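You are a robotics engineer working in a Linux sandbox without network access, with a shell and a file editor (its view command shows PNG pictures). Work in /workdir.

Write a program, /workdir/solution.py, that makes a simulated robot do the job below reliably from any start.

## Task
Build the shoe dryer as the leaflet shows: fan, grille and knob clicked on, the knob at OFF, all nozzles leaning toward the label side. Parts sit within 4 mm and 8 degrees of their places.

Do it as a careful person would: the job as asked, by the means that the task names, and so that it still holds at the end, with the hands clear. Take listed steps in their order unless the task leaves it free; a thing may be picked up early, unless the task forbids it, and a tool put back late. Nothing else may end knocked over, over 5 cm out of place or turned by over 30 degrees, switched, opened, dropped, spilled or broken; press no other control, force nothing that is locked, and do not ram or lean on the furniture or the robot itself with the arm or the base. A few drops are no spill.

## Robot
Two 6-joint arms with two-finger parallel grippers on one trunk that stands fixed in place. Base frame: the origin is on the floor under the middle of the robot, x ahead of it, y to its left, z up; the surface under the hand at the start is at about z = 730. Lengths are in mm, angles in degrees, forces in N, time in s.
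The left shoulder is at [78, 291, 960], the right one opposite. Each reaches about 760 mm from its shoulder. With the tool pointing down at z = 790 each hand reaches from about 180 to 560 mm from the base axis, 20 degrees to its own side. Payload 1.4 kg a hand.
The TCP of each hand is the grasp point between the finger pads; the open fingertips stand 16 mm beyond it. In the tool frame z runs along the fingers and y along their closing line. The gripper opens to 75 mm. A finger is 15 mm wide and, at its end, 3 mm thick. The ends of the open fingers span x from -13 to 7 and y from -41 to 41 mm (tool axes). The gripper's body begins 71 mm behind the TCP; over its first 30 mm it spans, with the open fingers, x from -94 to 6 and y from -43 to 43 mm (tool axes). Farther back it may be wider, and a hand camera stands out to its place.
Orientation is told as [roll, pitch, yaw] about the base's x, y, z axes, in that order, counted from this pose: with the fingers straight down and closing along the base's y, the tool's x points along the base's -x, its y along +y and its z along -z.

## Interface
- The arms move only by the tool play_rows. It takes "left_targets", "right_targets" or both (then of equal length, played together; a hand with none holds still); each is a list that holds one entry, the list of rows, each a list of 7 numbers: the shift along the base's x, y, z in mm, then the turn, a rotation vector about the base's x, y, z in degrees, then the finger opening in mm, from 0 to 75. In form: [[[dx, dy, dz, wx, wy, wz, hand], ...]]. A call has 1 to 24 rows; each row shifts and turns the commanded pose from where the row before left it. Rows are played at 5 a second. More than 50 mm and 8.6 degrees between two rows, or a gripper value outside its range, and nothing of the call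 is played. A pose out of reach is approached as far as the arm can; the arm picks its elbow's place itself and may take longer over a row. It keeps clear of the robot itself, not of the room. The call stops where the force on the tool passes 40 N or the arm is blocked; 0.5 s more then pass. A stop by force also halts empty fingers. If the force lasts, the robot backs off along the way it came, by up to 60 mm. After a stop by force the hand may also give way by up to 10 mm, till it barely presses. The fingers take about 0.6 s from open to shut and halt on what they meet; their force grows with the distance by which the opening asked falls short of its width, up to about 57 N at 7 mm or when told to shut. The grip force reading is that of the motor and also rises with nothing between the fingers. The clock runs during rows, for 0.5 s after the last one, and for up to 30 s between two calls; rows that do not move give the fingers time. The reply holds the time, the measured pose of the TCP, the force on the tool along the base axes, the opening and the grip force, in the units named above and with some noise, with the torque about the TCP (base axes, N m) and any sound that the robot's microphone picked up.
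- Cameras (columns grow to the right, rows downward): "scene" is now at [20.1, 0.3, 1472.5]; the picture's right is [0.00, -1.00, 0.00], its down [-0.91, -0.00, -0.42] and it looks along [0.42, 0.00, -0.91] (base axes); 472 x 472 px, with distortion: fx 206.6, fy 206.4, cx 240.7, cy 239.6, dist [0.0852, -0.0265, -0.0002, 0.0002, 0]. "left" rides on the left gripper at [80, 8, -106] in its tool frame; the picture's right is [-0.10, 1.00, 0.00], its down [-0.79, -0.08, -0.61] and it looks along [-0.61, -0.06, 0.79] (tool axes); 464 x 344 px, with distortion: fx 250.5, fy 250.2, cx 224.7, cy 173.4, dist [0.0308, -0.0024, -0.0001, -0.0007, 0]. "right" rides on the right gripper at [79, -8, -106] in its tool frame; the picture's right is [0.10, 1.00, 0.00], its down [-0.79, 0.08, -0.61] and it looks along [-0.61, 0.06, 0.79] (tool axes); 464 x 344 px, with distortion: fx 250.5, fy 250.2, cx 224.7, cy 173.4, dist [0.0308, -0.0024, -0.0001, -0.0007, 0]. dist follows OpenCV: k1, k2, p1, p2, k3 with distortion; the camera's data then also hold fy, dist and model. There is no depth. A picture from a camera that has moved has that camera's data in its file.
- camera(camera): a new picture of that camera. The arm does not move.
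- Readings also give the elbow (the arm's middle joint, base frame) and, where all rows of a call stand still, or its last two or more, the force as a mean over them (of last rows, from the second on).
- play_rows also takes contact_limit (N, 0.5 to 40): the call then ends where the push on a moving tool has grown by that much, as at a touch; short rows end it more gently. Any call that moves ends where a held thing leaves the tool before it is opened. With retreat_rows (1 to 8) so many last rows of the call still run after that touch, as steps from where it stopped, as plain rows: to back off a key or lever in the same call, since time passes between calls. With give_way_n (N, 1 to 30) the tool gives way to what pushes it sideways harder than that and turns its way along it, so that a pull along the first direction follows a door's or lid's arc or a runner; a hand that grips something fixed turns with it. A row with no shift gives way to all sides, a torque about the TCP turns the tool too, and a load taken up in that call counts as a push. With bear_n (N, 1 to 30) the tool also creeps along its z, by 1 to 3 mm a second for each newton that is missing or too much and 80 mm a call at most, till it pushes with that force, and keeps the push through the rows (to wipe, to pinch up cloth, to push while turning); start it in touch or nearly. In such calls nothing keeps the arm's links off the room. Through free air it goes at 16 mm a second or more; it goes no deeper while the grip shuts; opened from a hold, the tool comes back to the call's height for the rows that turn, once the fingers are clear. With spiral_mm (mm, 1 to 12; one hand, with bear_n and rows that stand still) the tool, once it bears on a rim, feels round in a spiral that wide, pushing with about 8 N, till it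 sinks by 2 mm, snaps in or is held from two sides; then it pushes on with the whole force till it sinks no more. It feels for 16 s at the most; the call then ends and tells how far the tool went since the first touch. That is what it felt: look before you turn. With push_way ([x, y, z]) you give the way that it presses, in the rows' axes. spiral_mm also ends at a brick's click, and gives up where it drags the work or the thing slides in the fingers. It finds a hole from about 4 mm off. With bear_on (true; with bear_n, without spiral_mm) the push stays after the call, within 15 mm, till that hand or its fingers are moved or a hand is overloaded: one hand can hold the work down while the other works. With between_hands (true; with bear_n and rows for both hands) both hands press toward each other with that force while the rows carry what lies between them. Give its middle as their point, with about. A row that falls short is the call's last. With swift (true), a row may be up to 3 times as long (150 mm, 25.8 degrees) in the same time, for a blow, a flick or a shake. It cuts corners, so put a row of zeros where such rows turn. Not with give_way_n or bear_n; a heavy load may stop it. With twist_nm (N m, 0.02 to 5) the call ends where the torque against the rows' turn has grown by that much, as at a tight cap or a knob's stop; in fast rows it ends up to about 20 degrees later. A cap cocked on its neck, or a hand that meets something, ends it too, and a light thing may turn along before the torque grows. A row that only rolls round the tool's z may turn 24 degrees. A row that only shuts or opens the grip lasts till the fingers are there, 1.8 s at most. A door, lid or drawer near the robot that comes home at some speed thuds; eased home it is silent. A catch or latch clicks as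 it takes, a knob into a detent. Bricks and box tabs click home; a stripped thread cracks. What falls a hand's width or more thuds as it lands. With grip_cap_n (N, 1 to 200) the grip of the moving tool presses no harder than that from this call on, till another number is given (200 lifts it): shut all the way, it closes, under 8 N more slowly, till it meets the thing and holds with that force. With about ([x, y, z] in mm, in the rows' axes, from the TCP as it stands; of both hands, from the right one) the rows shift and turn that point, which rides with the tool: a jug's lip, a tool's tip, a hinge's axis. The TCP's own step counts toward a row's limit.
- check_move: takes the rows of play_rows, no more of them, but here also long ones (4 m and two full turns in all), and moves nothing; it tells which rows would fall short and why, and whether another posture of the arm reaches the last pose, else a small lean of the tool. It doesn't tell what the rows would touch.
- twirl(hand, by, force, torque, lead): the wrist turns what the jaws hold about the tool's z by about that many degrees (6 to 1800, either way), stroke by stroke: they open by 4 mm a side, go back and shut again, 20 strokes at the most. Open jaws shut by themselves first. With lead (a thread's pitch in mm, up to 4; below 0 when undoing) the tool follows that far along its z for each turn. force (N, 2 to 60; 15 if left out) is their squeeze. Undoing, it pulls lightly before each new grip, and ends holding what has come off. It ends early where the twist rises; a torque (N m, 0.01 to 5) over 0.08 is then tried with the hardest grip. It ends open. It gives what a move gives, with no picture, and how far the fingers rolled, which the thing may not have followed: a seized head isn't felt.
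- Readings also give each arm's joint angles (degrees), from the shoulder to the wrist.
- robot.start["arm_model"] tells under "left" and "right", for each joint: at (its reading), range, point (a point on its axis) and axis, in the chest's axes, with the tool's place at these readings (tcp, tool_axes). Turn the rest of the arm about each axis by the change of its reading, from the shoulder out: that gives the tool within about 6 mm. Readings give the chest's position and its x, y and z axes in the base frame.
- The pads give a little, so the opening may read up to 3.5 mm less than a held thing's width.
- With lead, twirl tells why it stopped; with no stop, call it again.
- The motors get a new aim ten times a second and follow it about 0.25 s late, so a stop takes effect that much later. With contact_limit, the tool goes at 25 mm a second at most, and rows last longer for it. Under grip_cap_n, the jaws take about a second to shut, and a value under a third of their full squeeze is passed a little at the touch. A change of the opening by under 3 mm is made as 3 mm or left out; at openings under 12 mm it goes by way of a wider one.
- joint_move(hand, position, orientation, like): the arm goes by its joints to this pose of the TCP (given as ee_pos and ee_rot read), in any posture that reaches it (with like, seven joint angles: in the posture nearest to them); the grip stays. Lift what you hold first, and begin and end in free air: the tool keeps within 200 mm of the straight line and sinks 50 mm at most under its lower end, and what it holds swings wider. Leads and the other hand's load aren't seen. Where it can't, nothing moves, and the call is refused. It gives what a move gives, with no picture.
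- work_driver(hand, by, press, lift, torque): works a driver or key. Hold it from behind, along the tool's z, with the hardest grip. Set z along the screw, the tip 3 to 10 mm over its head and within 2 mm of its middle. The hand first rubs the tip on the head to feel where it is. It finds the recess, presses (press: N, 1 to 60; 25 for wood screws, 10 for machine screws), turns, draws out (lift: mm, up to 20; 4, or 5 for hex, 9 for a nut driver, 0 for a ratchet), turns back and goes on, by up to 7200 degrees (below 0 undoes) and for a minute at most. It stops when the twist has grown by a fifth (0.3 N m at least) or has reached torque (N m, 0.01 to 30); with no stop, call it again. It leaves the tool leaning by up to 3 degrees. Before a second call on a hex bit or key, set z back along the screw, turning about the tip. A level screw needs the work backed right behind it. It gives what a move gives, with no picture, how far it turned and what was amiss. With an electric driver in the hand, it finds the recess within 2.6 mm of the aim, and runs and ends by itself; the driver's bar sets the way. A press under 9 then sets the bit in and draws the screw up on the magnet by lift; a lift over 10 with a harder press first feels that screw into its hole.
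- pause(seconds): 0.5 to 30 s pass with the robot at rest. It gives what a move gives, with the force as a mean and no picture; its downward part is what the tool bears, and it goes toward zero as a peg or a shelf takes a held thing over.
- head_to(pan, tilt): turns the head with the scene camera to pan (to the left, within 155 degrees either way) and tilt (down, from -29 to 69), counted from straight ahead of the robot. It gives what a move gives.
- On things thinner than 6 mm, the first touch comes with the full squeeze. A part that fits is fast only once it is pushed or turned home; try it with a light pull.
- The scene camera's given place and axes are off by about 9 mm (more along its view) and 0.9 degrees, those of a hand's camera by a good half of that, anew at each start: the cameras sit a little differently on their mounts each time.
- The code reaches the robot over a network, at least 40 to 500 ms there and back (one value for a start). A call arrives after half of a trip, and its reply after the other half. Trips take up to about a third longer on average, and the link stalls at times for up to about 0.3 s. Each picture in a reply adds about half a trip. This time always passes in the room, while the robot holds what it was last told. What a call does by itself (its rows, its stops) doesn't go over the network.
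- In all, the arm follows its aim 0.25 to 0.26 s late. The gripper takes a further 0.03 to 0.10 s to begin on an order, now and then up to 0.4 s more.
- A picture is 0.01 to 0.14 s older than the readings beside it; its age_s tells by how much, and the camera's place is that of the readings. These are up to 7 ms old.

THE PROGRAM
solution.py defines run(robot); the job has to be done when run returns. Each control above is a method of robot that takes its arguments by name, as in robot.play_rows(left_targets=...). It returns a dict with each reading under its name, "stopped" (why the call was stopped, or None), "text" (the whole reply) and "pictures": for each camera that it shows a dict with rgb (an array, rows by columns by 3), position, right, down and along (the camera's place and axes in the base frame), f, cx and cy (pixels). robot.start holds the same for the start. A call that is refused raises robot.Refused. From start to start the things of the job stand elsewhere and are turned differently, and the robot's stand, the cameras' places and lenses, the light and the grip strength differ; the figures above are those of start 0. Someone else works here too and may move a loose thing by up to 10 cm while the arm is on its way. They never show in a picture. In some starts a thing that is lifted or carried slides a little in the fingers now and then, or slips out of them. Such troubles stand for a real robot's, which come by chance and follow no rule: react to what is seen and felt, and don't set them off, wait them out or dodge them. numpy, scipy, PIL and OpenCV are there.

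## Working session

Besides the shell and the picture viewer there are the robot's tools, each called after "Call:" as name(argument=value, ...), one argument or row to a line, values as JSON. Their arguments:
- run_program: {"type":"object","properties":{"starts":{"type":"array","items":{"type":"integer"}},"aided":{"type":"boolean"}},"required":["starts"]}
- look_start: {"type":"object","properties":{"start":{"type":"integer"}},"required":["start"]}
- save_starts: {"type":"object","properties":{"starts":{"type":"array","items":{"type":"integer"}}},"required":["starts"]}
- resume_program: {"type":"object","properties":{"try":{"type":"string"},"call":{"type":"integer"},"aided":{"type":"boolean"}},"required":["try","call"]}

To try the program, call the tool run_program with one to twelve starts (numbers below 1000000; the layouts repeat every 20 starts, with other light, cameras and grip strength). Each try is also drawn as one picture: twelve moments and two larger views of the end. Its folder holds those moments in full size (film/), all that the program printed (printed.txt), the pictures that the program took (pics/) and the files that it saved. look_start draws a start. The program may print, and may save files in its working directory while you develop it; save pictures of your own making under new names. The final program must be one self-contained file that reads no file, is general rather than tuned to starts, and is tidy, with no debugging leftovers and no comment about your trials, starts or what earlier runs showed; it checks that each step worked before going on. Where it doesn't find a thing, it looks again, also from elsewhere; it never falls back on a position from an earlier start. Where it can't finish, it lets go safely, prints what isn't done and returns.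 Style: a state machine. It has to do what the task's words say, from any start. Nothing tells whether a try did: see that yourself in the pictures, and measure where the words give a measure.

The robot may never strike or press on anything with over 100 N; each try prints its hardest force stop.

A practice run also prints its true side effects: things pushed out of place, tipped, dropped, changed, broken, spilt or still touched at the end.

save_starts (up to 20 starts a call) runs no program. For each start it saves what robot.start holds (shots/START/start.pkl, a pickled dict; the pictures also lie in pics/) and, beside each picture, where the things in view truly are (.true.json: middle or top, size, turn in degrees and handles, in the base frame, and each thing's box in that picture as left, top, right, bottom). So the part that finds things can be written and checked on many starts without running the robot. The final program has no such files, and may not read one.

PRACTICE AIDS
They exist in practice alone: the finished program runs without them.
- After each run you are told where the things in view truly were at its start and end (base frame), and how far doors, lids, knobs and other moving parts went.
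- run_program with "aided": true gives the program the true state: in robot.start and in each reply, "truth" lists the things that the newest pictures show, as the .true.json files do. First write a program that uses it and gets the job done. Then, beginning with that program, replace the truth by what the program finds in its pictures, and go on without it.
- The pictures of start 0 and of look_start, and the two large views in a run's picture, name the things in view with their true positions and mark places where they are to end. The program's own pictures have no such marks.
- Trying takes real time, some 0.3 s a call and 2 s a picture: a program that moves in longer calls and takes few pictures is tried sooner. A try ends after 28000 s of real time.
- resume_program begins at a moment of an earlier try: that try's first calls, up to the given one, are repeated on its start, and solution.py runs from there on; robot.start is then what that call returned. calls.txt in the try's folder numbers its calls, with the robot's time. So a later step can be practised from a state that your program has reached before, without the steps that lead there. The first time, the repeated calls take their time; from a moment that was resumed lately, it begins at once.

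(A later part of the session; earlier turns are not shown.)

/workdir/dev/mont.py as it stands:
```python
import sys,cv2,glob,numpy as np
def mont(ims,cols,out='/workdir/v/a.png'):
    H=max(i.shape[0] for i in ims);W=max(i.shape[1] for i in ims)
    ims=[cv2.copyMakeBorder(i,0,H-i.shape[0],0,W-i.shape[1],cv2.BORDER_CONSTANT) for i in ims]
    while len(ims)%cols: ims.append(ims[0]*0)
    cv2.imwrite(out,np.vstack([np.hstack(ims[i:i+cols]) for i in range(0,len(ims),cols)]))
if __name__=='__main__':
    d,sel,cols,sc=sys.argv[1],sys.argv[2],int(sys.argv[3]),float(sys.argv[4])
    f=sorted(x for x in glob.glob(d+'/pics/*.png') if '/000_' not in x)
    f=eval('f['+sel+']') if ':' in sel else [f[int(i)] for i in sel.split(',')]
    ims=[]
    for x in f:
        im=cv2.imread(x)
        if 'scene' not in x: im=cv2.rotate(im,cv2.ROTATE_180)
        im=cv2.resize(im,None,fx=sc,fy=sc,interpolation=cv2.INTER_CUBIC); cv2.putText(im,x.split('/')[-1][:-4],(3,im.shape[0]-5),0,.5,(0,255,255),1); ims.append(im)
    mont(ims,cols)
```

```bash
cd /workdir; cat src/f_parts.py src/g_world.py src/j_plan.py
```

```text
# ---------------------------------------------------------------- the parts
# A part's frame lies in the middle of its underside, with z up as when it is fitted.

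PICK_GAP = 18.0
RELEASE_GAP = 6.0
SPINS = pose(rz(np.arange(0, 360, 15)))


def grip_family(centre, pad, width, headings, leans, cost=0.0):
    """Grips, each as tool pose, width and cost, that put a point between the pads on a centre.

    At heading 0 the fingers close along the part's y; the lean turns the tool about that line.
    """
    return [(pose(rz(turn) @ ry(-lean) @ TOOL_DOWN, centre) @ pose(p=-np.array(pad)), width, cost + (lean / 60) ** 2)
            for turn in headings for lean in leans]


def thinned(points, gap):
    """Indices of a subset of the points that leaves none farther than gap from it."""
    chosen, apart = [0], norm(points - points[0])
    while apart.max() > gap:
        chosen.append(apart.argmax())
        apart = np.minimum(apart, norm(points - points[chosen[-1]]))
    return np.array(chosen)


class Kind:
    """A sort of part: its looks, its solid shape, the poses that look alike, and how to grip it."""

    def __init__(self, name, mesh, stacks, twins, grips, squeeze=200, marked=False):
        self.name, self.colour, self.meshes, self.twins, self.squeeze = name, mesh.colour, [mesh], twins, squeeze
        self.hulls = [Hull(np.vstack(rings)) for rings in stacks]
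        self.verts = np.vstack([hull.verts for hull in self.hulls])
        self.centre, self.radius = mesh.centre, mesh.radius
        cells = box(*(np.arange(low + 1, high, 2) for low, high in zip(self.verts.min(0), self.verts.max(0))))
        depth = self.distance(cells)
        self.volume, self.mass_centre = 8.0 * (depth < 0).sum(), cells[depth < 0].mean(0)
        skin = cells[(depth < -1) & (depth > -3)]
        self.skin = skin[thinned(skin, self.radius / 6)]
        self.rests = self._rests()
        tools, widths, costs = map(np.array, zip(*grips))
        free = self._clear_of_gripper(tools, widths + PICK_GAP, 1.5) & self._clear_of_gripper(tools, widths, -2.5)
        self.grips, self.widths, self.grip_costs = tools[free], widths[free], costs[free]
        if marked:
            self.grips = (twins[:, None] @ self.grips).reshape(-1, 4, 4)
            self.widths, self.grip_costs = np.tile([self.widths, self.grip_costs], len(twins))
            self.twins = twins[:1]

    def distance(self, points):
        return np.min([hull.distance(points) for hull in self.hulls], 0)

    def _clear_of_gripper(self, tools, openings, gap):
        spheres = gripper_spheres(openings)
        return np.array([(self.distance(move(T, s[:, :3])) - s[:, 3]).min() > gap for T, s in zip(tools, spheres)])

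    def _rests(self):
        """Poses in which the part stays put on level ground at z = 0, with its mass over the origin."""
        faces = ConvexHull(self.verts - self.mass_centre).equations
        downs = [-UP]
        for face in faces[np.argsort(-faces[:, 3])]:
            lowest = (faces[faces[:, :3] @ face[:3] > 0.94, 3] < face[3] + 0.01).all()
            if lowest and (self.twins[:, :3, :3] @ face[:3] @ np.transpose(downs)).max() < 0.85:
                downs.append(face[:3])
        turns = np.array([turn_onto(down, -UP) for down in downs])
        rests = pose(turns, -turns @ self.mass_centre)
        return shifted(rests, -move(rests, self.verts)[..., 2].min(1)[:, None] * UP)

    def nearest_twin(self, T, like):
        """Of the poses that look like T, the one turned most like another."""
        twins = T @ self.twins
        return twins[np.einsum("nij,ij->n", twins[:, :3, :3], like[:3, :3]).argmax()]


def with_flips(twins, height):
    return np.concatenate([twins, twins @ pose(rx(180), height * UP)])


def drum(radius, low, high):
    return [oval(radius, radius, z, count=24) for z in (low, high)]


def drum_mesh(colour, radius, height):
    return Mesh(colour, turned([(0, 0), (radius, 0), (radius, height - 0.9), (radius - 0.9, height), (0, height)]))


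def tube_kind(name, a, b, height):
    rings = [oval(a - wall, b - wall, z) for wall, z in ((2.3, 0), (0, 0), (0, height), (2.3, height), (2.3, 0))]
    grips = [grip for z in np.arange(height - 16, 38, -17) for turn, width, cost in ((0, 2 * b, 0), (90, 2 * a, 0.2))
             for grip in grip_family((0, 0, z), (-1, 0, 8), width, [turn], range(-90, 91, 10), cost)]
    return Kind(name, Mesh("dark", loft(rings)), [rings[1:3]], with_flips(pose(rz([0, 180])), height), grips)


def nozzle_kind(name, spigot, sections):
    """Sections, from the shoulder to the mouth, are ovals given as y, z, the two half axes and the tilt."""
    rows = CubicSpline(np.arange(len(sections)), sections)(np.linspace(0, len(sections) - 1, 13))
    rings = [oval(*spigot, z, count=28) for z in (0, rows[0, 1])]
    rings += [oval(a, b, 0, count=28) @ rx(tilt).T + [0, y, z] for y, z, a, b, tilt in rows]
    grips = [grip for (y, z, a, _, _), cost in zip(rows[[2, 4, 5, 6]], (0, 0.2, 1.2, 3))
             for grip in grip_family((0, y, z), (-1, 0, 8), 2 * a, (90, 270), range(-120, 121, 10), cost)]
    y, z, _, b, _ = rows[2]
    grips += grip_family((0, y, z - 2), (0, 0, 9), 2 * b, (0, 180), range(-110, 111, 10), 1.0)
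    stacks = [rings[0:2], rings[2:7], rings[6:10], rings[9:]]
    return Kind(name, Mesh("orange", solid(rings)), stacks, np.eye(4)[None], grips)


LEANS = range(-60, 71, 10)
FAN = Kind("fan", Mesh("dark", turned([(0, 0), (18.8, 0), (18.8, 2), (17, 2.1), (17, 13), (5.9, 13), (5.9, 28.7), (0, 28.7)])),
           [drum(18.8, 0, 14), drum(5.9, 14, 28.7)], SPINS, grip_family((0, 0, 23.5), (0.5, 0, 10.5), 11.8, [0], range(-60, 71, 5)))
FILTER = Kind("filter", drum_mesh("blue", 22.2, 15), [drum(22.2, 0, 15)], with_flips(SPINS, 15),
              grip_family((0, 0, 12.5), (0.5, 0, 11), 44.4, [0], LEANS), squeeze=8)
GRILLE = Kind("grille", drum_mesh("dark", 28.5, 19), [drum(28.5, 0, 19)], SPINS,
              grip_family((0, 0, 12), (0, 0, 9), 57, [0], LEANS))
KNOB = Kind("knob", drum_mesh("dark", 13.3, 17), [drum(13.3, 0, 17)], SPINS,
            grip_family((0, 0, 12), (0.5, 0, 10), 26.6, [0], LEANS), marked=True)
SHORT_TUBE = tube_kind("short tube", 16.7, 13.2, 75)
LONG_TUBE = tube_kind("long tube", 21.7, 16.7, 130)
SMALL_NOZZLE = nozzle_kind("small nozzle", (13.3, 9.8), [
    (0, 12, 16.58, 13.09, 0), (-0.17, 24.59, 17.21, 13.96, 10.23), (-3.06, 34, 16.76, 12.06, 16.97),
    (-11.36, 44.57, 16.09, 9.77, 40.65), (-21.18, 52.46, 14.77, 7.24, 50.76), (-28.42, 57.54, 11.36, 4.56, 57.08),
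    (-32.17, 59.55, 7.96, 3.1, 64.49)])
LARGE_NOZZLE = nozzle_kind("large nozzle", (18.3, 13.3), [
    (0, 12.44, 21.79, 15.88, 0), (0.95, 24.92, 22.21, 16.75, 8.46), (-3.98, 39.22, 21.69, 13.29, 17.41),
    (-16.93, 53.9, 20.92, 11.83, 37.62), (-29.19, 64.76, 19.46, 9.68, 50.44), (-38.97, 71.27, 16.51, 6.18, 57.45),
    (-47.86, 77.43, 10.5, 3.94, 66.06)])


class Seat:
    """Where a part belongs: its pose in the base's frame, and how deep it goes in to get there."""

    def __init__(self, kind, place, height, depth, under=None):
        self.kind, self.T, self.depth, self.under = kind, pose(p=(*place, height)), depth, under
        self.part = None


def leaflet_steps():
    """The seats, grouped into the leaflet's steps."""
    fan = Seat(FAN, WELL, 25, WELL_RIM - 25)
    pad = Seat(FILTER, WELL, BASE_TOP, 5, fan)
    short, long = ([Seat(kind, place, BASE_TOP - SOCKET_DEPTH, SOCKET_DEPTH) for place in places]
                   for kind, places in ((SHORT_TUBE, SMALL_SOCKETS), (LONG_TUBE, LARGE_SOCKETS)))
    small, large = ([Seat(kind, tube.T[:2, 3], tube.T[2, 3] + tube.kind.verts[:, 2].max() - 12.2, 12.2, tube) for tube in tubes]
                    for kind, tubes in ((SMALL_NOZZLE, short), (LARGE_NOZZLE, long)))
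    return [[fan], [pad], [Seat(KNOB, KNOB_SHAFT, BASE_TOP, 10), Seat(GRILLE, WELL, BASE_TOP, 15, pad)], long + short, small, large]


class Part:
    """One part; its pose T is None while it is held or not found."""

    def __init__(self, kind):
        self.kind, self.T, self.seat = kind, None, None

    @property
    def centre(self):
        return move(self.T, self.kind.centre)


class Hold:
    """A part in a hand, with its pose T in the tool's frame."""

    def __init__(self, side, part, T, width):
        self.side, self.part, self.T, self.width = side, part, T, width

    def spheres(self):
        return np.c_[move(self.T, self.part.kind.skin), np.full(len(self.part.kind.skin), 4.0)]
# ---------------------------------------------------------------- keeping clear


class World:
    """The table, the fixtures and the parts, as obstacles."""

    REACH = 60.0

    def __init__(self, rig):
        self.rig, self.parts = rig, []
        self.unknown_below = TABLE_LEVEL + 150

    def solids(self, skip=()):
        """Every obstacle as (owner, pose, hull)."""
        found = [("trunk", np.eye(4), hull) for hull in (TRUNK, *SHOULDERS)]
        for name, fixture in FIXTURES.items():
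            T = self.rig.place(name)
            found += [(name, T, hull) for hull in fixture.hulls]
        found += [(part, part.T, hull) for part in self.parts if part.T is not None for hull in part.kind.hulls]
        return [solid for solid in found if solid[0] not in skip]

    def ground(self, points):
        """Height of the table or the board under points."""
        on_board = (abs(move(inv(self.rig.place("board")), points)[..., :2]) < BOARD_SIZE).all(-1)
        return self.rig.level + BOARD_TOP * on_board

    def room(self, centres, radii, solids, floor=None):
        """For each set of spheres, the gap to the nearest obstacle; gaps over REACH are not told apart."""
        floor = max(self.rig.level, self.unknown_below) if floor is None else floor
        gaps = np.minimum((centres[..., 2] - radii).min(-1) - floor, self.REACH)
        lows, highs = (centres - radii[:, None]).min(-2), (centres + radii[:, None]).max(-2)
        for owner, T, hull in solids:
            corners = move(T, hull.verts)
            low, high = corners.min(0), corners.max(0)
            sets = np.flatnonzero(np.maximum(low - highs, lows - high).max(-1) < gaps)
            if len(sets):
                apart = np.maximum(low - centres[sets], centres[sets] - high).max(-1) - radii
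                rows, columns = np.nonzero(apart < gaps[sets, None])
                points = move(inv(T), centres[sets[rows], columns])
                distance = hull.distance(points)
                if owner == "base":
                    distance = base_distance(points, distance)
                np.minimum.at(gaps, sets[rows], distance - radii[columns])
        return gaps

    def clearance(self, side, tools, opening, solids, load=None):
        """Gap between the obstacles and an arm at these tool poses, with a load's spheres in the tool frame."""
        spheres = gripper_spheres(opening)
        centres, radii = self.rig.links(side, self.rig.aim(side, tools, rough=True))
        centres, radii = [move(tools, spheres[..., :3]), centres[:, 3:]], [GRIPPER_BEADS[:, 3], radii[3:]]
        if load is not None:
            centres.append(move(tools, load[:, :3]))
            radii.append(load[:, 3])
        guard = TRUNK.distance(move(tools, GUARDED)).min(-1) - 4
        return np.minimum(self.room(np.concatenate(centres, 1), np.concatenate(radii), solids), guard)

    def in_sight(self, eyes, target, solids):
        """Which eyes have a free line to the target."""
        line = target + (eyes - target)[:, None] * np.linspace(0.12, 1, 16)[:, None]
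        gaps = np.full(len(eyes), np.inf)
        for _, T, hull in solids:
            gaps = np.minimum(gaps, hull.distance(move(inv(T), line)).min(-1))
        return gaps > 4


def base_distance(points, to_box):
    """Adds the well, its rim and the knob's shaft to the distance from the base's box."""
    from_well, height = norm(points[:, :2] - WELL), points[:, 2]
    rim = np.maximum(abs(from_well - 24) - 1.5, height - WELL_RIM)
    shaft = np.maximum(norm(points[:, :2] - KNOB_SHAFT) - 3, height - BASE_TOP - 11)
    return np.minimum(np.minimum(rim, shaft), np.maximum(to_box, 22.8 - from_well))


def joint_path(corners):
    """Postures along straight lines in joint space, close enough for clearance tests."""
    path = [corners[0][None]]
    for a, b in zip(corners, corners[1:]):
        count = int(norm((b - a) * [9, 9, 8, 4.5, 3.5, 2.2]) / 16) + 2
        path.append(np.linspace(a, b, count)[1:])
    return np.vstack(path)


def plan_path(world, side, start, goal, opening, solids, load, rng):
    """A joint path that keeps well clear of everything, except near its two ends."""
    ends = np.array([start, goal])
    end_tools = world.rig.tool(side, ends)
    end_gaps = world.clearance(side, end_tools, opening, solids, load)

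    def is_clear(path, margin):
        for stride in (4, 1):
            away = [norm((path[::stride] - end) * [7, 7, 6, 4, 3, 2]) for end in ends]
            needed = np.minimum(*(gap - 1 + 0.2 * far for gap, far in zip(end_gaps, away)))
            tools = world.rig.tool(side, path[::stride])
            if (world.clearance(side, tools, opening, solids, load) < np.minimum(needed, margin)).any():
                return False
        return True

    def raised(i, count):
        inward = unit((arm_root(side) - end_tools[i, :3, 3]) * [1, 1, 0])
        shift = (rng.uniform(10, 190, (count, 1)) * UP + rng.uniform(-10, 130, (count, 1)) * inward
                 + rng.normal(0, 15, (count, 3)) - rng.uniform(0, 50, (count, 1)) * end_tools[i, :3, 2])
        return np.clip(world.rig.aim(side, shifted(end_tools[i], shift)), JOINT_LOW + 4, JOINT_HIGH - 4)

    firsts, lasts = raised(0, 60), raised(1, 60)
    routes = [[start, goal]] + [[start, a, b, goal] for a, b in zip(firsts, lasts)]
    routes += [[start, a + share * (b - a), goal] for a, b, share in zip(firsts, lasts, rng.uniform(0, 1, 40))]
    paths = sorted(map(joint_path, routes), key=len)
    for margin in (22, 12):
        for path in paths:
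            if is_clear(path, margin):
                return path
    return None
# ---------------------------------------------------------------- choosing grips

BACK_OFF = pose(p=(0, 0, -38))
LIFT = 25.0
Leg = collections.namedtuple("Leg", "side grip width source target final cost")


class Route:
    """The cheapest chain of grips that takes a part to its goal, resting it on the board between them.

    Place 0 is where the part lies, place 1 its goal. A hold replaces the first grip. Clearances
    are tested only for the grips that the cheapest chain would use.
    """

    REGRIP = 7.0

    def __init__(self, world, part, goal, depth, hold=None, shunned=()):
        self.world, self.kind, self.depth, self.hold = world, part.kind, depth, hold
        self.solids = world.solids([part])
        self.grips, self.widths, self.grip_costs = part.kind.grips, part.kind.widths, part.kind.grip_costs
        if hold:
            self.grips = np.concatenate([self.grips, inv(hold.T)[None]])
            self.widths, self.grip_costs = np.r_[self.widths, hold.width], np.r_[self.grip_costs, 0]
        self.handles = self.kind.twins[:, None] @ self.grips
        self.places, self.place_costs = np.array([goal if hold else part.T, goal]), np.array([np.inf, 0])
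        self.costs = np.stack([self._reach_costs(T, True) for T in self.places])
        self.costs[1] += self._sight_costs()
        for side, tool in shunned:
            step = step_between(self.places[:, None, None] @ self.handles, tool)
            self.costs[:, :, list(SIDE).index(side)] += 4 * np.exp(-(norm(step * [1, 1, 1, 0.7, 0.7, 0.7]) / 20) ** 2)
        self.tested = np.zeros(self.costs.shape, bool)
        self.leg = self._search()
        if self.leg is None or self.leg.cost > self.REGRIP + 2:
            self._add_resting_places()
            self.leg = self._search()

    def _reach_costs(self, place, allowed):
        """By twin, arm and grip: how awkward the arm's posture is at a place."""
        costs = np.full((len(self.handles), 2, len(self.grips)), np.inf)
        tools = place @ self.handles
        allowed = allowed & (tools[..., 2, 2] < 0.1)
        for arm, side in enumerate(SIDE):
            q, room = self.world.rig.reach(side, tools[allowed])
            awkward = (np.maximum(14 - room, 0) / 9) ** 2 + (q[:, 4] / 70) ** 2 + (q[:, 5] / 130) ** 2
            costs[:, arm][allowed] = np.where(room > 3, awkward, np.inf)
        return costs

    def _sight_costs(self):
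        """By arm and grip: how badly the hand's camera sees the part's underside meet its seat."""
        cameras = np.array([self.grips @ self.world.rig.mount[side] for side in SIDE])
        ray = move(inv(cameras), [[0, 0, -8.0]])[..., 0, :]
        off_axis, steep = angle_between(ray, UP), angle_between(cameras[..., :3, 3], UP)
        return 3 * ramp(off_axis, 22, 36) + 3 * ramp(steep, 30, 10) + 3 * ramp(steep, 65, 88)

    def _add_resting_places(self):
        world, kind, board = self.world, self.kind, self.world.rig.place("board")
        spots = move(board, box(np.arange(-370, 371, 20), np.arange(-120, 121, 20), [BOARD_TOP]))
        standing = [solid for solid in self.solids if solid[2] is not FIXTURES["board"].hulls[0]]
        merit = world.room(spots[:, None] + 9 * UP, np.zeros(1), standing, floor=0) - abs(spots[:, 0] - 340) / 8
        chosen = []
        while len(chosen) < 12:
            chosen.append(spots[merit.argmax()])
            merit[norm(spots - chosen[-1]) < 75] -= 100
        places, costs, place_costs = [self.places], [self.costs], [self.place_costs]
        spheres = gripper_spheres(self.widths + PICK_GAP)
        for number, rest in enumerate(kind.rests):
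            lowest = [(move(rest @ handles, spheres[..., :3])[..., 2] - spheres[..., 3]).min(-1) for handles in self.handles]
            spins = len(kind.twins) > 4 and abs(rest[2, 2]) > 0.99
            tries = (pose(p=chosen)[:, None] @ SPINS[:1 if spins else None] @ rest).reshape(-1, 4, 4)
            skin = move(tries, kind.skin)
            gaps = world.room(skin, np.zeros(len(kind.skin)), standing, floor=0)
            fits = (gaps > 18) & (abs(move(inv(board), skin)[..., :2]) < BOARD_SIZE - 8).all((1, 2))
            places.append(tries[fits])
            costs += [self._reach_costs(T, np.array(lowest) > 2)[None] for T in tries[fits]]
            place_costs.append(self.REGRIP + 3 * (number > 0) + 2 * ramp(gaps[fits], 50, 18))
        self.places, self.costs, self.place_costs = map(np.concatenate, (places, costs, place_costs))
        self.tested = np.concatenate([self.tested, np.zeros(self.costs[2:].shape, bool)])

    def _test(self, place, through):
        """Adds the cost of tight clearance to the untested grips at a place that look best."""
        ranked = np.where(self.tested[place], np.inf, self.costs[place] + through)
        best = np.argsort(ranked, None)[:24]
        twins, arms, grips = np.unravel_index(best[np.isfinite(ranked.flat[best])], ranked.shape)
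        lift, gap = (self.depth + LIFT, RELEASE_GAP) if place == 1 else (LIFT, PICK_GAP)
        for arm, side in enumerate(SIDE):
            twin, grip = twins[arms == arm], grips[arms == arm]
            if len(grip):
                tools = self.places[place] @ self.handles[twin, grip]
                tools = np.concatenate([tools, tools @ BACK_OFF, shifted(tools, lift * UP)])
                _, room = self.world.rig.reach(side, tools)
                gaps = self.world.clearance(side, tools, np.tile(self.widths[grip] + gap, 3), self.solids).reshape(3, -1)
                free = (room.reshape(3, -1).min(0) > 2) & (gaps.min(0) > 0.5) & (gaps[1] > 6)
                eyes = (tools[len(grip):2 * len(grip)] @ self.world.rig.mount[side])[:, :3, 3]
                top = move(self.places[place], self.kind.centre) + (8 + self.depth * (place == 1)) * UP
                tight = (np.maximum(9 - gaps.min(0), 0) / 6) ** 2 + 3 * ~self.world.in_sight(eyes, top, self.solids)
                self.costs[place, twin, arm, grip] += np.where(free, tight, np.inf)
                self.tested[place, twin, arm, grip] = True

    def _chain(self, via):
        """The cheapest chain as (place, arm, grip, next place) with its cost, and what each hold costs from there."""
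        to_go = np.where(np.arange(len(via)) == 1, 0, np.inf)
        for _ in range(4):
            holding = (via + to_go[:, None, None]).min(0)
            picking = via + self.grip_costs + holding
            to_go[2:] = picking[2:].min((1, 2)) + self.place_costs[2:]
        if self.hold:
            arm = list(SIDE).index(self.hold.side)
            picking[0] = np.inf
            picking[0, arm, -1] = holding[arm, -1]
        chain, place, cost = [], 0, picking[0].min()
        while place != 1 and np.isfinite(cost) and len(chain) < 6:
            arm, grip = np.unravel_index(picking[place].argmin(), picking[place].shape)
            chain.append((place, arm, grip, (via[:, arm, grip] + to_go).argmin()))
            place = chain[-1][3]
        return chain, cost, holding

    def _search(self):
        via = self.costs.min(1)
        for _ in range(400):
            chain, cost, holding = self._chain(via)
            if not chain:
                return None
            stops = [(place, self.costs[place, :, arm, grip].argmin(), arm, grip)
                     for source, arm, grip, target in chain for place in (source, target)]
            untested = [stop for stop in stops[bool(self.hold):] if not self.tested[stop]]
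            if not untested:
                (source, first, arm, grip), (target, second, _, _) = stops[:2]
                self.chain = [(list(SIDE)[a], np.round(self.places[p][:3, 3]).tolist(), round(float(angle_between(-(self.places[p] @ self.handles[t, g])[:3, 2], UP)))) for p, t, a, g in stops]  # DEV
                return Leg(list(SIDE)[arm], self.grips[grip], self.widths[grip], self.places[source] @ self.kind.twins[first],
                           self.places[target] @ self.kind.twins[second], target == 1, cost)
            for place, _, arm, grip in untested:
                through = np.minimum(holding, cost) + self.grip_costs
                through[arm, grip] = -100
                self._test(place, through)
                via[place] = self.costs[place].min(0)
        return None
```

```bash
cd /workdir; cat src/h_arm.py src/i_eyes.py src/z_dev.py dev/sol_exp1.py
```

```text
# ---------------------------------------------------------------- moving an arm


class Setback(Exception):
    """A step did not work; the state machine decides what to do next."""


PARKED = np.array([42.0, -4.0, 96.0, 70.0, 0.0, 0.0])


class Arm:
    """Moves one arm to true poses, through the calibration and round the obstacles."""

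    def __init__(self, robot, world, side, rng):
        self.robot, self.world, self.rig, self.side, self.rng = robot, world, world.rig, side, rng
        self.reply, self.opening = robot.start, FULL_OPENING
        self.held = None

    @property
    def joints(self):
        return inverse(self.side, read_pose(self.reply, self.side))

    @property
    def tool(self):
        return self.rig.tool(self.side, self.joints)

    @property
    def width(self):
        return self.reply[self.side + "_grip_width"]

    def play(self, steps, **options):
        """Plays steps of shift and turn at the present opening; tells why they were cut short, if so."""
        rows = [[*map(float, step), float(self.opening)] for step in steps]
        for first in range(0, len(rows), 24):
            self.reply = self.robot.play_rows(**{self.side + "_targets": [rows[first:first + 24]]}, **options)
            if self.reply["stopped"]:
                print('  stopped', self.side, self.reply["time_s"], self.reply["stopped"])  # DEV
                return self.reply["stopped"]
        return None

    def follow(self, tools, pace, rest=1, **options):
        """Goes through true tool poses in rows of at most pace mm, then rests for some rows."""
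        poses = np.concatenate([read_pose(self.reply, self.side)[None], forward(self.side, self.rig.aim(self.side, tools))])
        steps = step_between(poses[:-1], poses[1:])
        marks = np.r_[0, np.cumsum(np.maximum(norm(steps[:, :3]) / pace, norm(steps[:, 3:]) / min(7.5, pace / 3)))]
        at = np.linspace(0, marks[-1], int(marks[-1]) + 2)
        i = np.clip(np.searchsorted(marks, at) - 1, 0, len(steps) - 1)
        poses = stepped(poses[i], steps[i] * ((at - marks[i]) / (np.diff(marks)[i] + 1e-9))[:, None])
        return self.play([*step_between(poses[:-1], poses[1:]), *np.zeros((rest, 6))], **options)

    def glide(self, goal, pace=15, **options):
        """Moves the tool in a straight line."""
        start = self.tool
        step = step_between(start, goal)
        shares = np.linspace(0, 1, int(norm(step) / 15) + 2)[1:, None]
        return self.follow(stepped(start, shares * step), pace, **options)

    def settle(self, goal, within=0.8, point=(0, 0, 0), tries=4):
        """Corrects what friction and sag leave, till a point of the tool is near enough to its goal."""
        for _ in range(tries):
            error = step_between(self.tool, goal)
            if norm(move(goal, point) - move(self.tool, point)) < within and norm(error[3:]) < 1.2 * within:
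                break
            self.follow(goal[None], 10)

    def travel(self, goal, skip=()):
        """Goes to a tool pose along a planned path."""
        load = None if self.held is None else self.held.spheres()
        width = self.opening if self.held is None else self.width
        end = self.rig.aim(self.side, goal)
        path = plan_path(self.world, self.side, self.joints, end, width, self.world.solids(skip), load, self.rng)
        if path is None:
            raise Setback("no free path")
        stopped = self.follow(self.rig.tool(self.side, path[1:]), 42 if self.held is None else 30, rest=2)
        if stopped:
            raise Setback("a move was stopped: " + str(stopped))

    def park(self):
        goal = PARKED * [SIDE[self.side], 1, 1, 1, 1, 1]
        if abs(self.joints - goal).max() > 8:
            self.travel(self.rig.tool(self.side, goal))

    def set_opening(self, opening, rows=2, **options):
        self.opening = float(np.clip(opening, 0, FULL_OPENING))
        self.play(np.zeros((rows, 6)), **options)

    def viewpoints(self, target, distances, dips=(35, 88), count=2500):
        """Random reachable tool poses whose camera shows the target clear of the fingers."""
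        uniform = functools.partial(self.rng.uniform, size=count)
        way = rz(uniform(-180, 180)) @ ry(uniform(*dips))
        facing = way @ rx(uniform(-75, 75)) @ np.array([[0, 0, 1], [1, 0, 0], [0, 1, 0.0]]) @ rx(uniform(-19, -11))
        cameras = pose(facing, target - way[..., 0] * uniform(*distances)[:, None])
        tools = cameras @ inv(self.rig.mount[self.side])
        postures, room = self.rig.reach(self.side, tools)
        good = room > 6
        return tools[good], postures[good], cameras[good, :3, 3]

    def go_view(self, target, distances, cost, dips=(35, 88), skip=()):
        """Travels to the free viewpoint that costs least; tells whether there was one."""
        tools, postures, eyes = self.viewpoints(target, distances, dips)
        solids = self.world.solids()
        sights = self.world.solids(skip)
        for chunk in np.array_split(np.argsort(cost(postures, eyes)), max(1, len(tools) // 16)):
            if len(chunk):
                free = self.world.clearance(self.side, tools[chunk], FULL_OPENING, solids) > 25
                for i in chunk[free & self.world.in_sight(eyes[chunk], target, sights)][:2]:
                    with contextlib.suppress(Setback):
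                        self.travel(tools[i])
                        return True
        return False
# ---------------------------------------------------------------- looking


class Eyes:
    """Takes pictures, masks the robot in them, and keeps the calibration up to date from them."""

    def __init__(self, robot, world, arms, rng):
        self.robot, self.world, self.rig, self.arms, self.rng = robot, world, world.rig, arms, rng
        self.white = {}

    def shoot(self, camera):
        picture = Picture(camera, self.robot.camera(camera=camera)["pictures"][camera])
        picture.postures = {side: arm.joints for side, arm in self.arms.items() if side != camera}
        if camera in SIDE:
            picture.opening = self.arms[camera].width
            picture.joints = inverse(camera, picture.told @ inv(self.rig.told_mount[camera]))
        self.prepare(picture)
        return picture

    def prepare(self, picture):
        """Gives a picture its best known pose, its mask and its tones."""
        picture.T = self.rig.camera(picture)
        edges = [np.linspace(a, b, 40) for a, b in itertools.combinations(TRUNK.verts, 2)]
        blind = picture.cover(inv(picture.T), [np.vstack(edges)])
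        for side, q in picture.postures.items():
            hand = move(self.rig.tool(side, q), [(-30, y, z) for y in (-35, 35) for z in (-15, -70)] + [(-44, 0, -150), (70, 0, -112)])
            blind |= picture.cover_beads(*self.rig.links(side, q)) | picture.cover_beads(hand, np.full(len(hand), 60))
        if picture.camera in SIDE:
            blind |= picture.cover(inv(self.rig.mount[picture.camera]), gripper_pieces(picture.opening), grow=3)
        picture.blind = blind
        if picture.camera in self.white:
            picture.shade(self.white[picture.camera])

    def balance(self, picture):
        """Takes a camera's white from the top of the base."""
        top = box(np.arange(-110, 111, 10), np.arange(-60, 61, 10), [BASE_TOP])
        self.white[picture.camera] = picture.white_at(move(self.rig.place("base"), top))
        picture.shade(self.white[picture.camera])

    def screens(self, picture, skip=()):
        """The meshes that can hide things in a picture, posed in its camera."""
        back = inv(picture.T)
        found = [(FIXTURES[name].meshes[0], back @ self.rig.place(name)) for name in ("base", "board") if name not in skip]
        return found + [(part.kind.meshes[0], back @ part.T) for part in self.world.parts
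                        if part.T is not None and part not in skip]

    def learn(self, picture, names=("base", "board"), more=()):
        """Updates the calibration from the fixtures in a picture; tells for each whether it fitted."""
        self.rig.drift(picture)
        results = {}
        for name in names:
            results[name] = self.rig.observe(picture, name, [*self.screens(picture, [name]), *more], self.rng)
            picture.T = self.rig.camera(picture)
            if results[name] is not None: picture.notes = getattr(picture, 'notes', []) + [(results[name], *self.rig.note)]  # DEV
        return results

    def find_fixtures(self):
        """Finds the base, the board and the leaflet in a new picture of the scene camera."""
        picture = self.shoot("scene")
        middle = plan_points(self.rig.level + BASE_TOP)[40:150:2, 100:280:2].reshape(-1, 3)
        uv = picture.project(middle)
        colours = picture.sample(picture.image, uv[None])[0][picture.sees(uv)]
        picture.shade(np.median(colours[np.argsort(colours.min(1))[-len(colours) // 20:]], 0))
        self.rig.put("base", search_base(picture, self.rig.level))
        self.balance(picture)
        self.rig.put("board", search_board(picture, self.rig.level))
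        self.rig.put("leaflet", search_leaflet(picture, self.rig.level))
        return picture, self.learn(picture, ("board", "base", "leaflet"))

    def survey(self, side):
        """Pictures of the base and of this arm's half of the table, from postures that differ widely."""
        arm, pictures = self.arms[side], []
        base, board = self.rig.place("base")[:3, 3], self.rig.place("board")[:3, 3]
        spots = [(-110, 60), (-90, 260), (-60, 440), (130, 420), (170, 200), (20, 250)]
        targets = [base + BASE_TOP * UP] * 3 + [board + [x, y * SIDE[side], 25] for x, y in spots]

        def cost(postures, eyes):
            novelty = [norm((postures - picture.joints) * [1, 1, 1, 1, 1, 0.6]) for picture in pictures]
            return norm(eyes - target) / 6 + 0.1 * abs(postures[:, 5]) - np.min([*novelty, np.full(len(eyes), 55)], 0)

        for target in targets:
            if not arm.go_view(target, (220, 460), cost, (40, 88), skip=["base", "board"]):
                continue
            picture = self.shoot(side)
            if not pictures:
                self.balance(picture)
                if not self.rig.fit_mount(side, [picture], self.rng):
                    continue
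                self.prepare(picture)
            self.learn(picture)
            pictures.append(picture)
        return pictures

    def review(self, pictures):
        """Goes through the survey's pictures once more, now that the estimates are close."""
        for picture in pictures:
            self.rig.last_joints = {side: np.full(6, 1e3) for side in SIDE}
            self.prepare(picture)
            self.learn(picture, ("board", "base", "leaflet") if picture.camera == "scene" else ("base", "board"))
# DEV{
SHOTS = []


def show(picture, items, label):
    sc = 2
    im = (255 * (picture.raw[..., ::-1] / 255.) ** .7).astype(np.uint8)
    im = cv2.resize(im, None, fx=sc, fy=sc, interpolation=cv2.INTER_CUBIC)
    for meshes, T in items:
        M = Match(picture, meshes, T, 2, [(m, U) for ms, U in items if ms is not meshes for m in ms[:1]], spacing=4)
        uv = (picture.pixel(move(T, M.points)) + .5) * sc - .5
        for u, o in zip(uv, (abs(M.miss(T)) < 1) & (M.weight > .15)):
            cv2.circle(im, (int(round(u[0])), int(round(u[1]))), 1, (0, 255, 0) if o else (0, 0, 255), -1)
    if picture.camera != 'scene':
        im = cv2.rotate(im, cv2.ROTATE_180)
    label = '%03d %s' % (len(SHOTS), label)
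    cv2.putText(im, label, (4, 24), 0, .9, (0, 255, 255), 2)
    cv2.imwrite('dbg_%03d.jpg' % len(SHOTS), im)
    SHOTS.append(label)
# DEV}
import sys,pickle,time,re
sys.path.insert(0,'/workdir/dev')
from t22 import *
def run(robot):
    S=10
    rng=np.random.default_rng(0);rig=Rig(robot.start);world=World(rig)
    arms={s:Arm(robot,world,s,rng) for s in SIDE};eyes=Eyes(robot,world,arms,rng)
    for a in arms.values(): a.park()
    p,res=eyes.find_fixtures();P=[]
    for s in SIDE: P+=eyes.survey(s);arms[s].park()
    eyes.review(P+[p])
    f=fake(S);X=rig.place('board')@inv(f.rig.place('board'));world.parts=f.parts;world.unknown_below=0
    for q in world.parts: q.T=X@q.T
    def look(part,pics,doubt,reaches=(8,6,4,3,2,2)):
        fit=Fit([(q,inv(q.T),eyes.screens(q,[part]),.7 if len(pics)>1 else .01) for q in pics],part.kind.meshes,part.T,spread_about(part.kind.centre,*doubt),reaches)
        print('look',part.kind.name,fit.count,round(fit.quality,2),untwist(inv(part.T)@fit.T));part.T=fit.T
        show(pics[-1],[(part.kind.meshes,inv(pics[-1].T)@fit.T)],part.kind.name)
    def inhand(arm,pic,doubt):
        h=arm.held;fit=Fit([(pic,inv(rig.mount[arm.side]),(),.01)],h.part.kind.meshes,h.T,spread_about(inv(h.T)[:3,3],*doubt),(6,4,3,2,2))
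        print('inhand',fit.count,round(fit.quality,2),untwist(inv(h.T)@fit.T));h.T=fit.T
    def say(tag,arm,seat):
        r=arm.reply;print(tag,untwist(inv(rig.place('base')@seat.T)@arm.tool@arm.held.T),r[arm.side+'_ft_force'],r['stopped'],[l for l in r['text'].split('\n') if not re.match(r'(left|right|time_s|chest|head pan|stops so)',l)])
    for seat in [s for st in leaflet_steps() for s in st][:int(open('/workdir/dev/n.txt').read())]:
      try:
        H=rig.place('base')@seat.T;print('=====',seat.kind.name)
        part=min([q for q in world.parts if q.kind is seat.kind and not q.seat],key=lambda q:abs(q.centre[1]-H[1,3]))
        r=Route(world,part,H,seat.depth);leg=r.leg
        if leg is None or not leg.final: print('skip');continue
        arm=arms[leg.side];arms[OTHER[leg.side]].park();print(r.chain);part.T=leg.source
        arm.set_opening(leg.width+PICK_GAP,grip_cap_n=min(40,part.kind.squeeze))
        arm.travel(part.T@leg.grip@pose(p=(0,0,-60)));pic=eyes.shoot(arm.side);look(part,[pic],(4,4,1,.5,.5,3))
        arm.glide(part.T@leg.grip@BACK_OFF);arm.settle(part.T@leg.grip@BACK_OFF);pic=eyes.shoot(arm.side);look(part,[pic],(2,2,1,.5,.5,1))
        G=part.T@leg.grip;arm.glide(G,8);arm.settle(G);print('at',step_between(arm.tool,G))
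        arm.set_opening(0,rows=6);print('width',arm.width,leg.width,arm.reply[arm.side+'_finger_force'])
        if abs(arm.width-leg.width)>(5 if seat.kind is not FILTER else 20): raise Setback('empty')
        arm.held=Hold(arm.side,part,inv(arm.tool)@part.T,leg.width);part.T=None
        arm.glide(shifted(arm.tool,40*UP),10);pic=eyes.shoot(arm.side);inhand(arm,pic,(2,2,2,2,2,2))
        show(pic,[(part.kind.meshes,inv(rig.mount[arm.side])@arm.held.T)],'held')
        spin=inv(H)@leg.target
        for k,up in enumerate((22,10,4)):
            goal=lambda: shifted(rig.place('base')@seat.T@spin,(seat.depth+up)*UP)@inv(arm.held.T)
            if k==0: arm.travel(goal())
            arm.settle(goal(),.6,move(arm.held.T,[0,0,0]))
            pic=eyes.shoot(arm.side);inhand(arm,pic,(1,1,1,1,1,1));Th=inv(rig.mount[arm.side])@arm.held.T
            print(eyes.learn(pic,['base'],[(part.kind.meshes[0],Th)]),rig.note);say('hover',arm,seat)
            show(pic,[(part.kind.meshes,Th),(FIXTURES['base'].meshes,inv(pic.T)@rig.place('base'))],'hover')
        arm.settle(goal(),.5,move(arm.held.T,[0,0,0]));say('ready',arm,seat)
        if seat.kind is FAN:
            up=-25;arm.glide(goal(),5);arm.settle(goal(),.5,move(arm.held.T,[0,0,0]));say('deep',arm,seat);show(eyes.shoot(arm.side),[],'deep')
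        for n in (3,8,14,20,28) if seat.kind is not FILTER else (2,4,7):
            arm.play(np.zeros((8,6)),bear_n=n,push_way=[0,0,-1]);say('push %d'%n,arm,seat)
        arm.reply=robot.pause(seconds=1);say('pause',arm,seat)
        arm.play(np.zeros((6,6)),bear_n=1,push_way=[0,0,-1]);say('ease',arm,seat)
        pic=eyes.shoot(arm.side);inhand(arm,pic,(2,2,2,2,2,2));say('end',arm,seat);show(pic,[(part.kind.meshes,inv(rig.mount[arm.side])@arm.held.T)],'pushed')
        G2=arm.tool;part.T=arm.tool@arm.held.T;part.seat=seat;arm.held=None
        arm.set_opening(leg.width+RELEASE_GAP,4);print('opened',step_between(G2,arm.tool));arm.glide(arm.tool@pose(p=(0,0,-50)),8)
        pic=eyes.shoot(arm.side);eyes.learn(pic,['base']);look(part,[pic],(1,1,4,1,1,2));print('seated',untwist(inv(rig.place('base')@seat.T)@part.T))
      except Setback as e: print('setback',e);break
```

```bash
cd /workdir; cat dev/t22.py dev/ed.py build.py dev/dbg.py; sed -n 1,30p dev/t14.py; ls runs/017_start10 | head -20; tail -c 1500 runs/017_start10/printed.txt
```

```text
from t14 import *
import time
KN={'black fan rotor':FAN,'blue air filter':FILTER,'grey fan grille':GRILLE,'black timer knob':KNOB,'short air tube':SHORT_TUBE,'long air tube':LONG_TUBE,'small orange nozzle':SMALL_NOZZLE,'large orange nozzle':LARGE_NOZZLE}
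def fake(s):
    rig=Rig(pickle.load(open(f'/workdir/shots/{s%20}/start.pkl','rb')));w=World(rig);w.unknown_below=0;th=truth(s)
    for t in th:
        for n in ('base','board'):
            if n in t['name']: rig.put(n,[*t['centre'][:2],t['yaw']])
    rig.put('leaflet',[rig.place('board')[0,3]+260,rig.place('board')[1,3],0])
    for t in th:
        if t['name'] in KN:
            k=KN[t['name']];p=Part(k);r=min(k.rests,key=lambda r:abs(angle_between(r[:3,2],UP)-t['tilt']));T=pose(rz(t['yaw']))@r
            T=shifted(T,t['centre']-move(T,k.centre));v=move(T,k.verts);T[2,3]+=(w.ground(v)-v[:,2]).max();p.T=T;p.tilt=t['tilt'];w.parts.append(p)
    return w
if __name__=='__main__':
  for s in map(int,sys.argv[1:]):
    w=fake(s);B=w.rig.place('base');print('layout',s)
    for step in leaflet_steps():
        for seat in step:
            c=[p for p in w.parts if p.kind is seat.kind and not p.seat]
            if not c: continue
            p=min(c,key=lambda p:abs(p.centre[1]-(B@seat.T)[1,3]));t=time.time();r=Route(w,p,B@seat.T,seat.depth)
            if r.leg is None or r.leg.cost>7 or len(sys.argv)<3: print('  ',seat.kind.name,p.tilt,None if r.leg is None else (round(float(r.leg.cost),1),r.chain),round(time.time()-t,1))
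            p.T=B@seat.T;p.seat=seat
def sub(f,a,b,n=1):
    f='/workdir/src/'+f if '/' not in f else f
    s=open(f).read(); assert s.count(a)>=1,(f,a); assert n==0 or s.count(a)==n,(f,a,s.count(a)); open(f,'w').write(s.replace(a,b))
def between(f,a,b,new):
    f='/workdir/src/'+f if '/' not in f else f
    s=open(f).read(); i=s.index(a); j=s.index(b,i+len(a)) if b else len(s); open(f,'w').write(s[:i]+new+s[j:])
import glob,sys,re
def source(dev=True,upto='z'):
    out=[]
    for f in sorted(glob.glob('/workdir/src/*.py')):
        if f.split('/')[-1][0]>upto: continue
        s=open(f).read()
        if not dev:
            s=re.sub(r'(?ms)^[ ]*# DEV\{.*?# DEV\}\n','',s)
            s=''.join(l for l in s.splitlines(True) if not l.rstrip().endswith('# DEV'))
        out.append(s.rstrip('\n')+'\n')
    return '\n\n'.join(out)
if __name__=='__main__':
    open('/workdir/dev/lib.py','w').write(source(True))
    if 'final' in sys.argv: open('/workdir/solution.py','w').write(source(False))
    elif 'dev' in sys.argv: open('/workdir/solution.py','w').write(source(True))
import sys,cv2,glob
from mont import mont
d=glob.glob('/workdir/runs/'+sys.argv[1]+'*')[0];sel=sys.argv[2];cols=int(sys.argv[3]);sc=float(sys.argv[4])
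f=sorted(glob.glob(d+'/dbg_*.jpg'));f=eval('f['+sel+']') if ':' in sel else [f[int(i)] for i in sel.split(',')]
mont([cv2.resize(cv2.imread(x),None,fx=sc,fy=sc,interpolation=cv2.INTER_AREA) for x in f],cols)
from sh import *
def truth(s):
    th=[]
    for c in ('scene','left','right'):
        for t in json.load(open(f'/workdir/shots/{s%20}/pics/000_{c}.true.json'))['things']:
            if not any(u['name']==t['name'] and u['centre']==t['centre'] for u in th): th.append(t)
    return th
def about(c):
    A=np.eye(6);A[:3,3:]=np.radians(np.array([[0,-c[2],c[1]],[c[2],0,-c[0]],[-c[1],c[0],0]]));return A
if __name__=='__main__':
  ALL={}
  for run in ('012_start3','012_start8','012_start16','012_start19'):
    rig,white,P=load_survey(run);rng=np.random.default_rng(0);O=[]
    for i,p in enumerate(P):
        for n in ('base','board'):
            T=inv(p.T)@rig.place(n);ms=FIXTURES[n].meshes[:1];oth=[(FIXTURES['base'].meshes[0],inv(p.T)@rig.place('base'))] if n=='board' else []
            M=Match(p,ms,T,2,oth)
            if len(M.points)<(80 if n=='board' else 120) and p.camera!='scene': continue
            A=about(M.points.mean(0));D=A@spread(4,4,4,.7,.7,.7)@A.T
            f=Fit([(p,np.eye(4),oth,.01)],ms,search_pose(p,ms,T,D,rng),D,(8,6,4,3,2,2),T)
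            f=Fit([(p,np.eye(4),oth,.01)],ms,f.T,D*9,(2,2))
            if f.quality>.6: O.append(dict(cam=p.camera,q=p.joints,n=n,T=f.T,D=f.doubt,told=p.told,i=i))
    print(run,len(O),rig.state[:10],rig.state[16:26],rig.state[32:38]);ALL[run]=(O,rig.mount,rig.state,truth(int(run.split('start')[1])))
  pickle.dump(ALL,open('free.pkl','wb'))
calls.txt
dbg_000.jpg
dbg_001.jpg
dbg_002.jpg
dbg_003.jpg
dbg_004.jpg
dbg_005.jpg
dbg_006.jpg
dbg_007.jpg
dbg_008.jpg
dbg_009.jpg
dbg_010.jpg
dbg_011.jpg
dbg_012.jpg
dbg_013.jpg
dbg_014.jpg
dbg_015.jpg
dbg_016.jpg
dbg_017.jpg
dbg_018.jpg
  ]
inhand 73 0.9 [ 0.08  0.05 -0.23  0.18 -0.06 -0.04]
{'base': True} ('base', 165, 0.92, 1.66, 2.52)
hover [  -0.09   -0.32   36.85    0.2    -0.4  -150.06] [0.1, -1.1, -0.4] None []
inhand 73 0.88 [ 0.04  0.01 -0.06  0.18 -0.18 -0.05]
{'base': True} ('base', 171, 0.94, 1.42, 1.6)
hover [   0.11   -0.22   24.57   -0.24   -0.15 -150.07] [1.7, 1.4, 0.6] None []
inhand 73 0.82 [ 0.07  0.03 -0.07  0.08  0.05 -0.02]
{'base': True} ('base', 164, 0.94, 1.94, 1.22)
hover [   0.69    0.87   20.21    0.2     0.2  -150.02] [-0.6, -1.4, 0.3] None []
ready [   1.67   -1.32   15.91    0.26   -0.6  -150.01] [0.4, 0.2, -0.3] None []
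push 3 [   0.12    0.28    5.29   -0.06    0.14 -150.03] [2.2, 2.0, 3.9] None []
push 8 [   0.42    0.85    4.22   -0.09    0.82 -150.04] [2.3, 2.0, 7.7] None []
push 14 [   0.2     0.94    3.64    0.27    1.06 -150.03] [2.3, 3.1, 11.2] None []
push 20 [   0.41    0.84    1.91    0.72    2.03 -150.12] [-2.9, 0.3, 16.7] None []
push 28 [   0.69    1.32    0.5     1.63    2.83 -150.09] [-5.3, -1.1, 23.8] None []
pause [   0.71    1.44    0.5     1.76    2.86 -150.09] [-4.8, -1.3, 22.9] None []
ease [   0.79    1.51    2.5     1.76    2.86 -150.09] [-5.4, -2.4, 11.8] None []
inhand 72 0.51 [ 0.58  0.06 -0.05 -0.1  -0.72  0.01]
end [   0.32    1.18    2.43    0.79    2.74 -150.07] [-5.4, -2.4, 11.8] None []
opened [-0.04  1.22 -6.9   0.45  0.82 -0.21]
look grille 89 0.57 [-0.02  1.79  3.42 -0.16 -0.43  0.13]
seated [   1.23   -0.49    5.8     0.17    2.79 -149.93]
```

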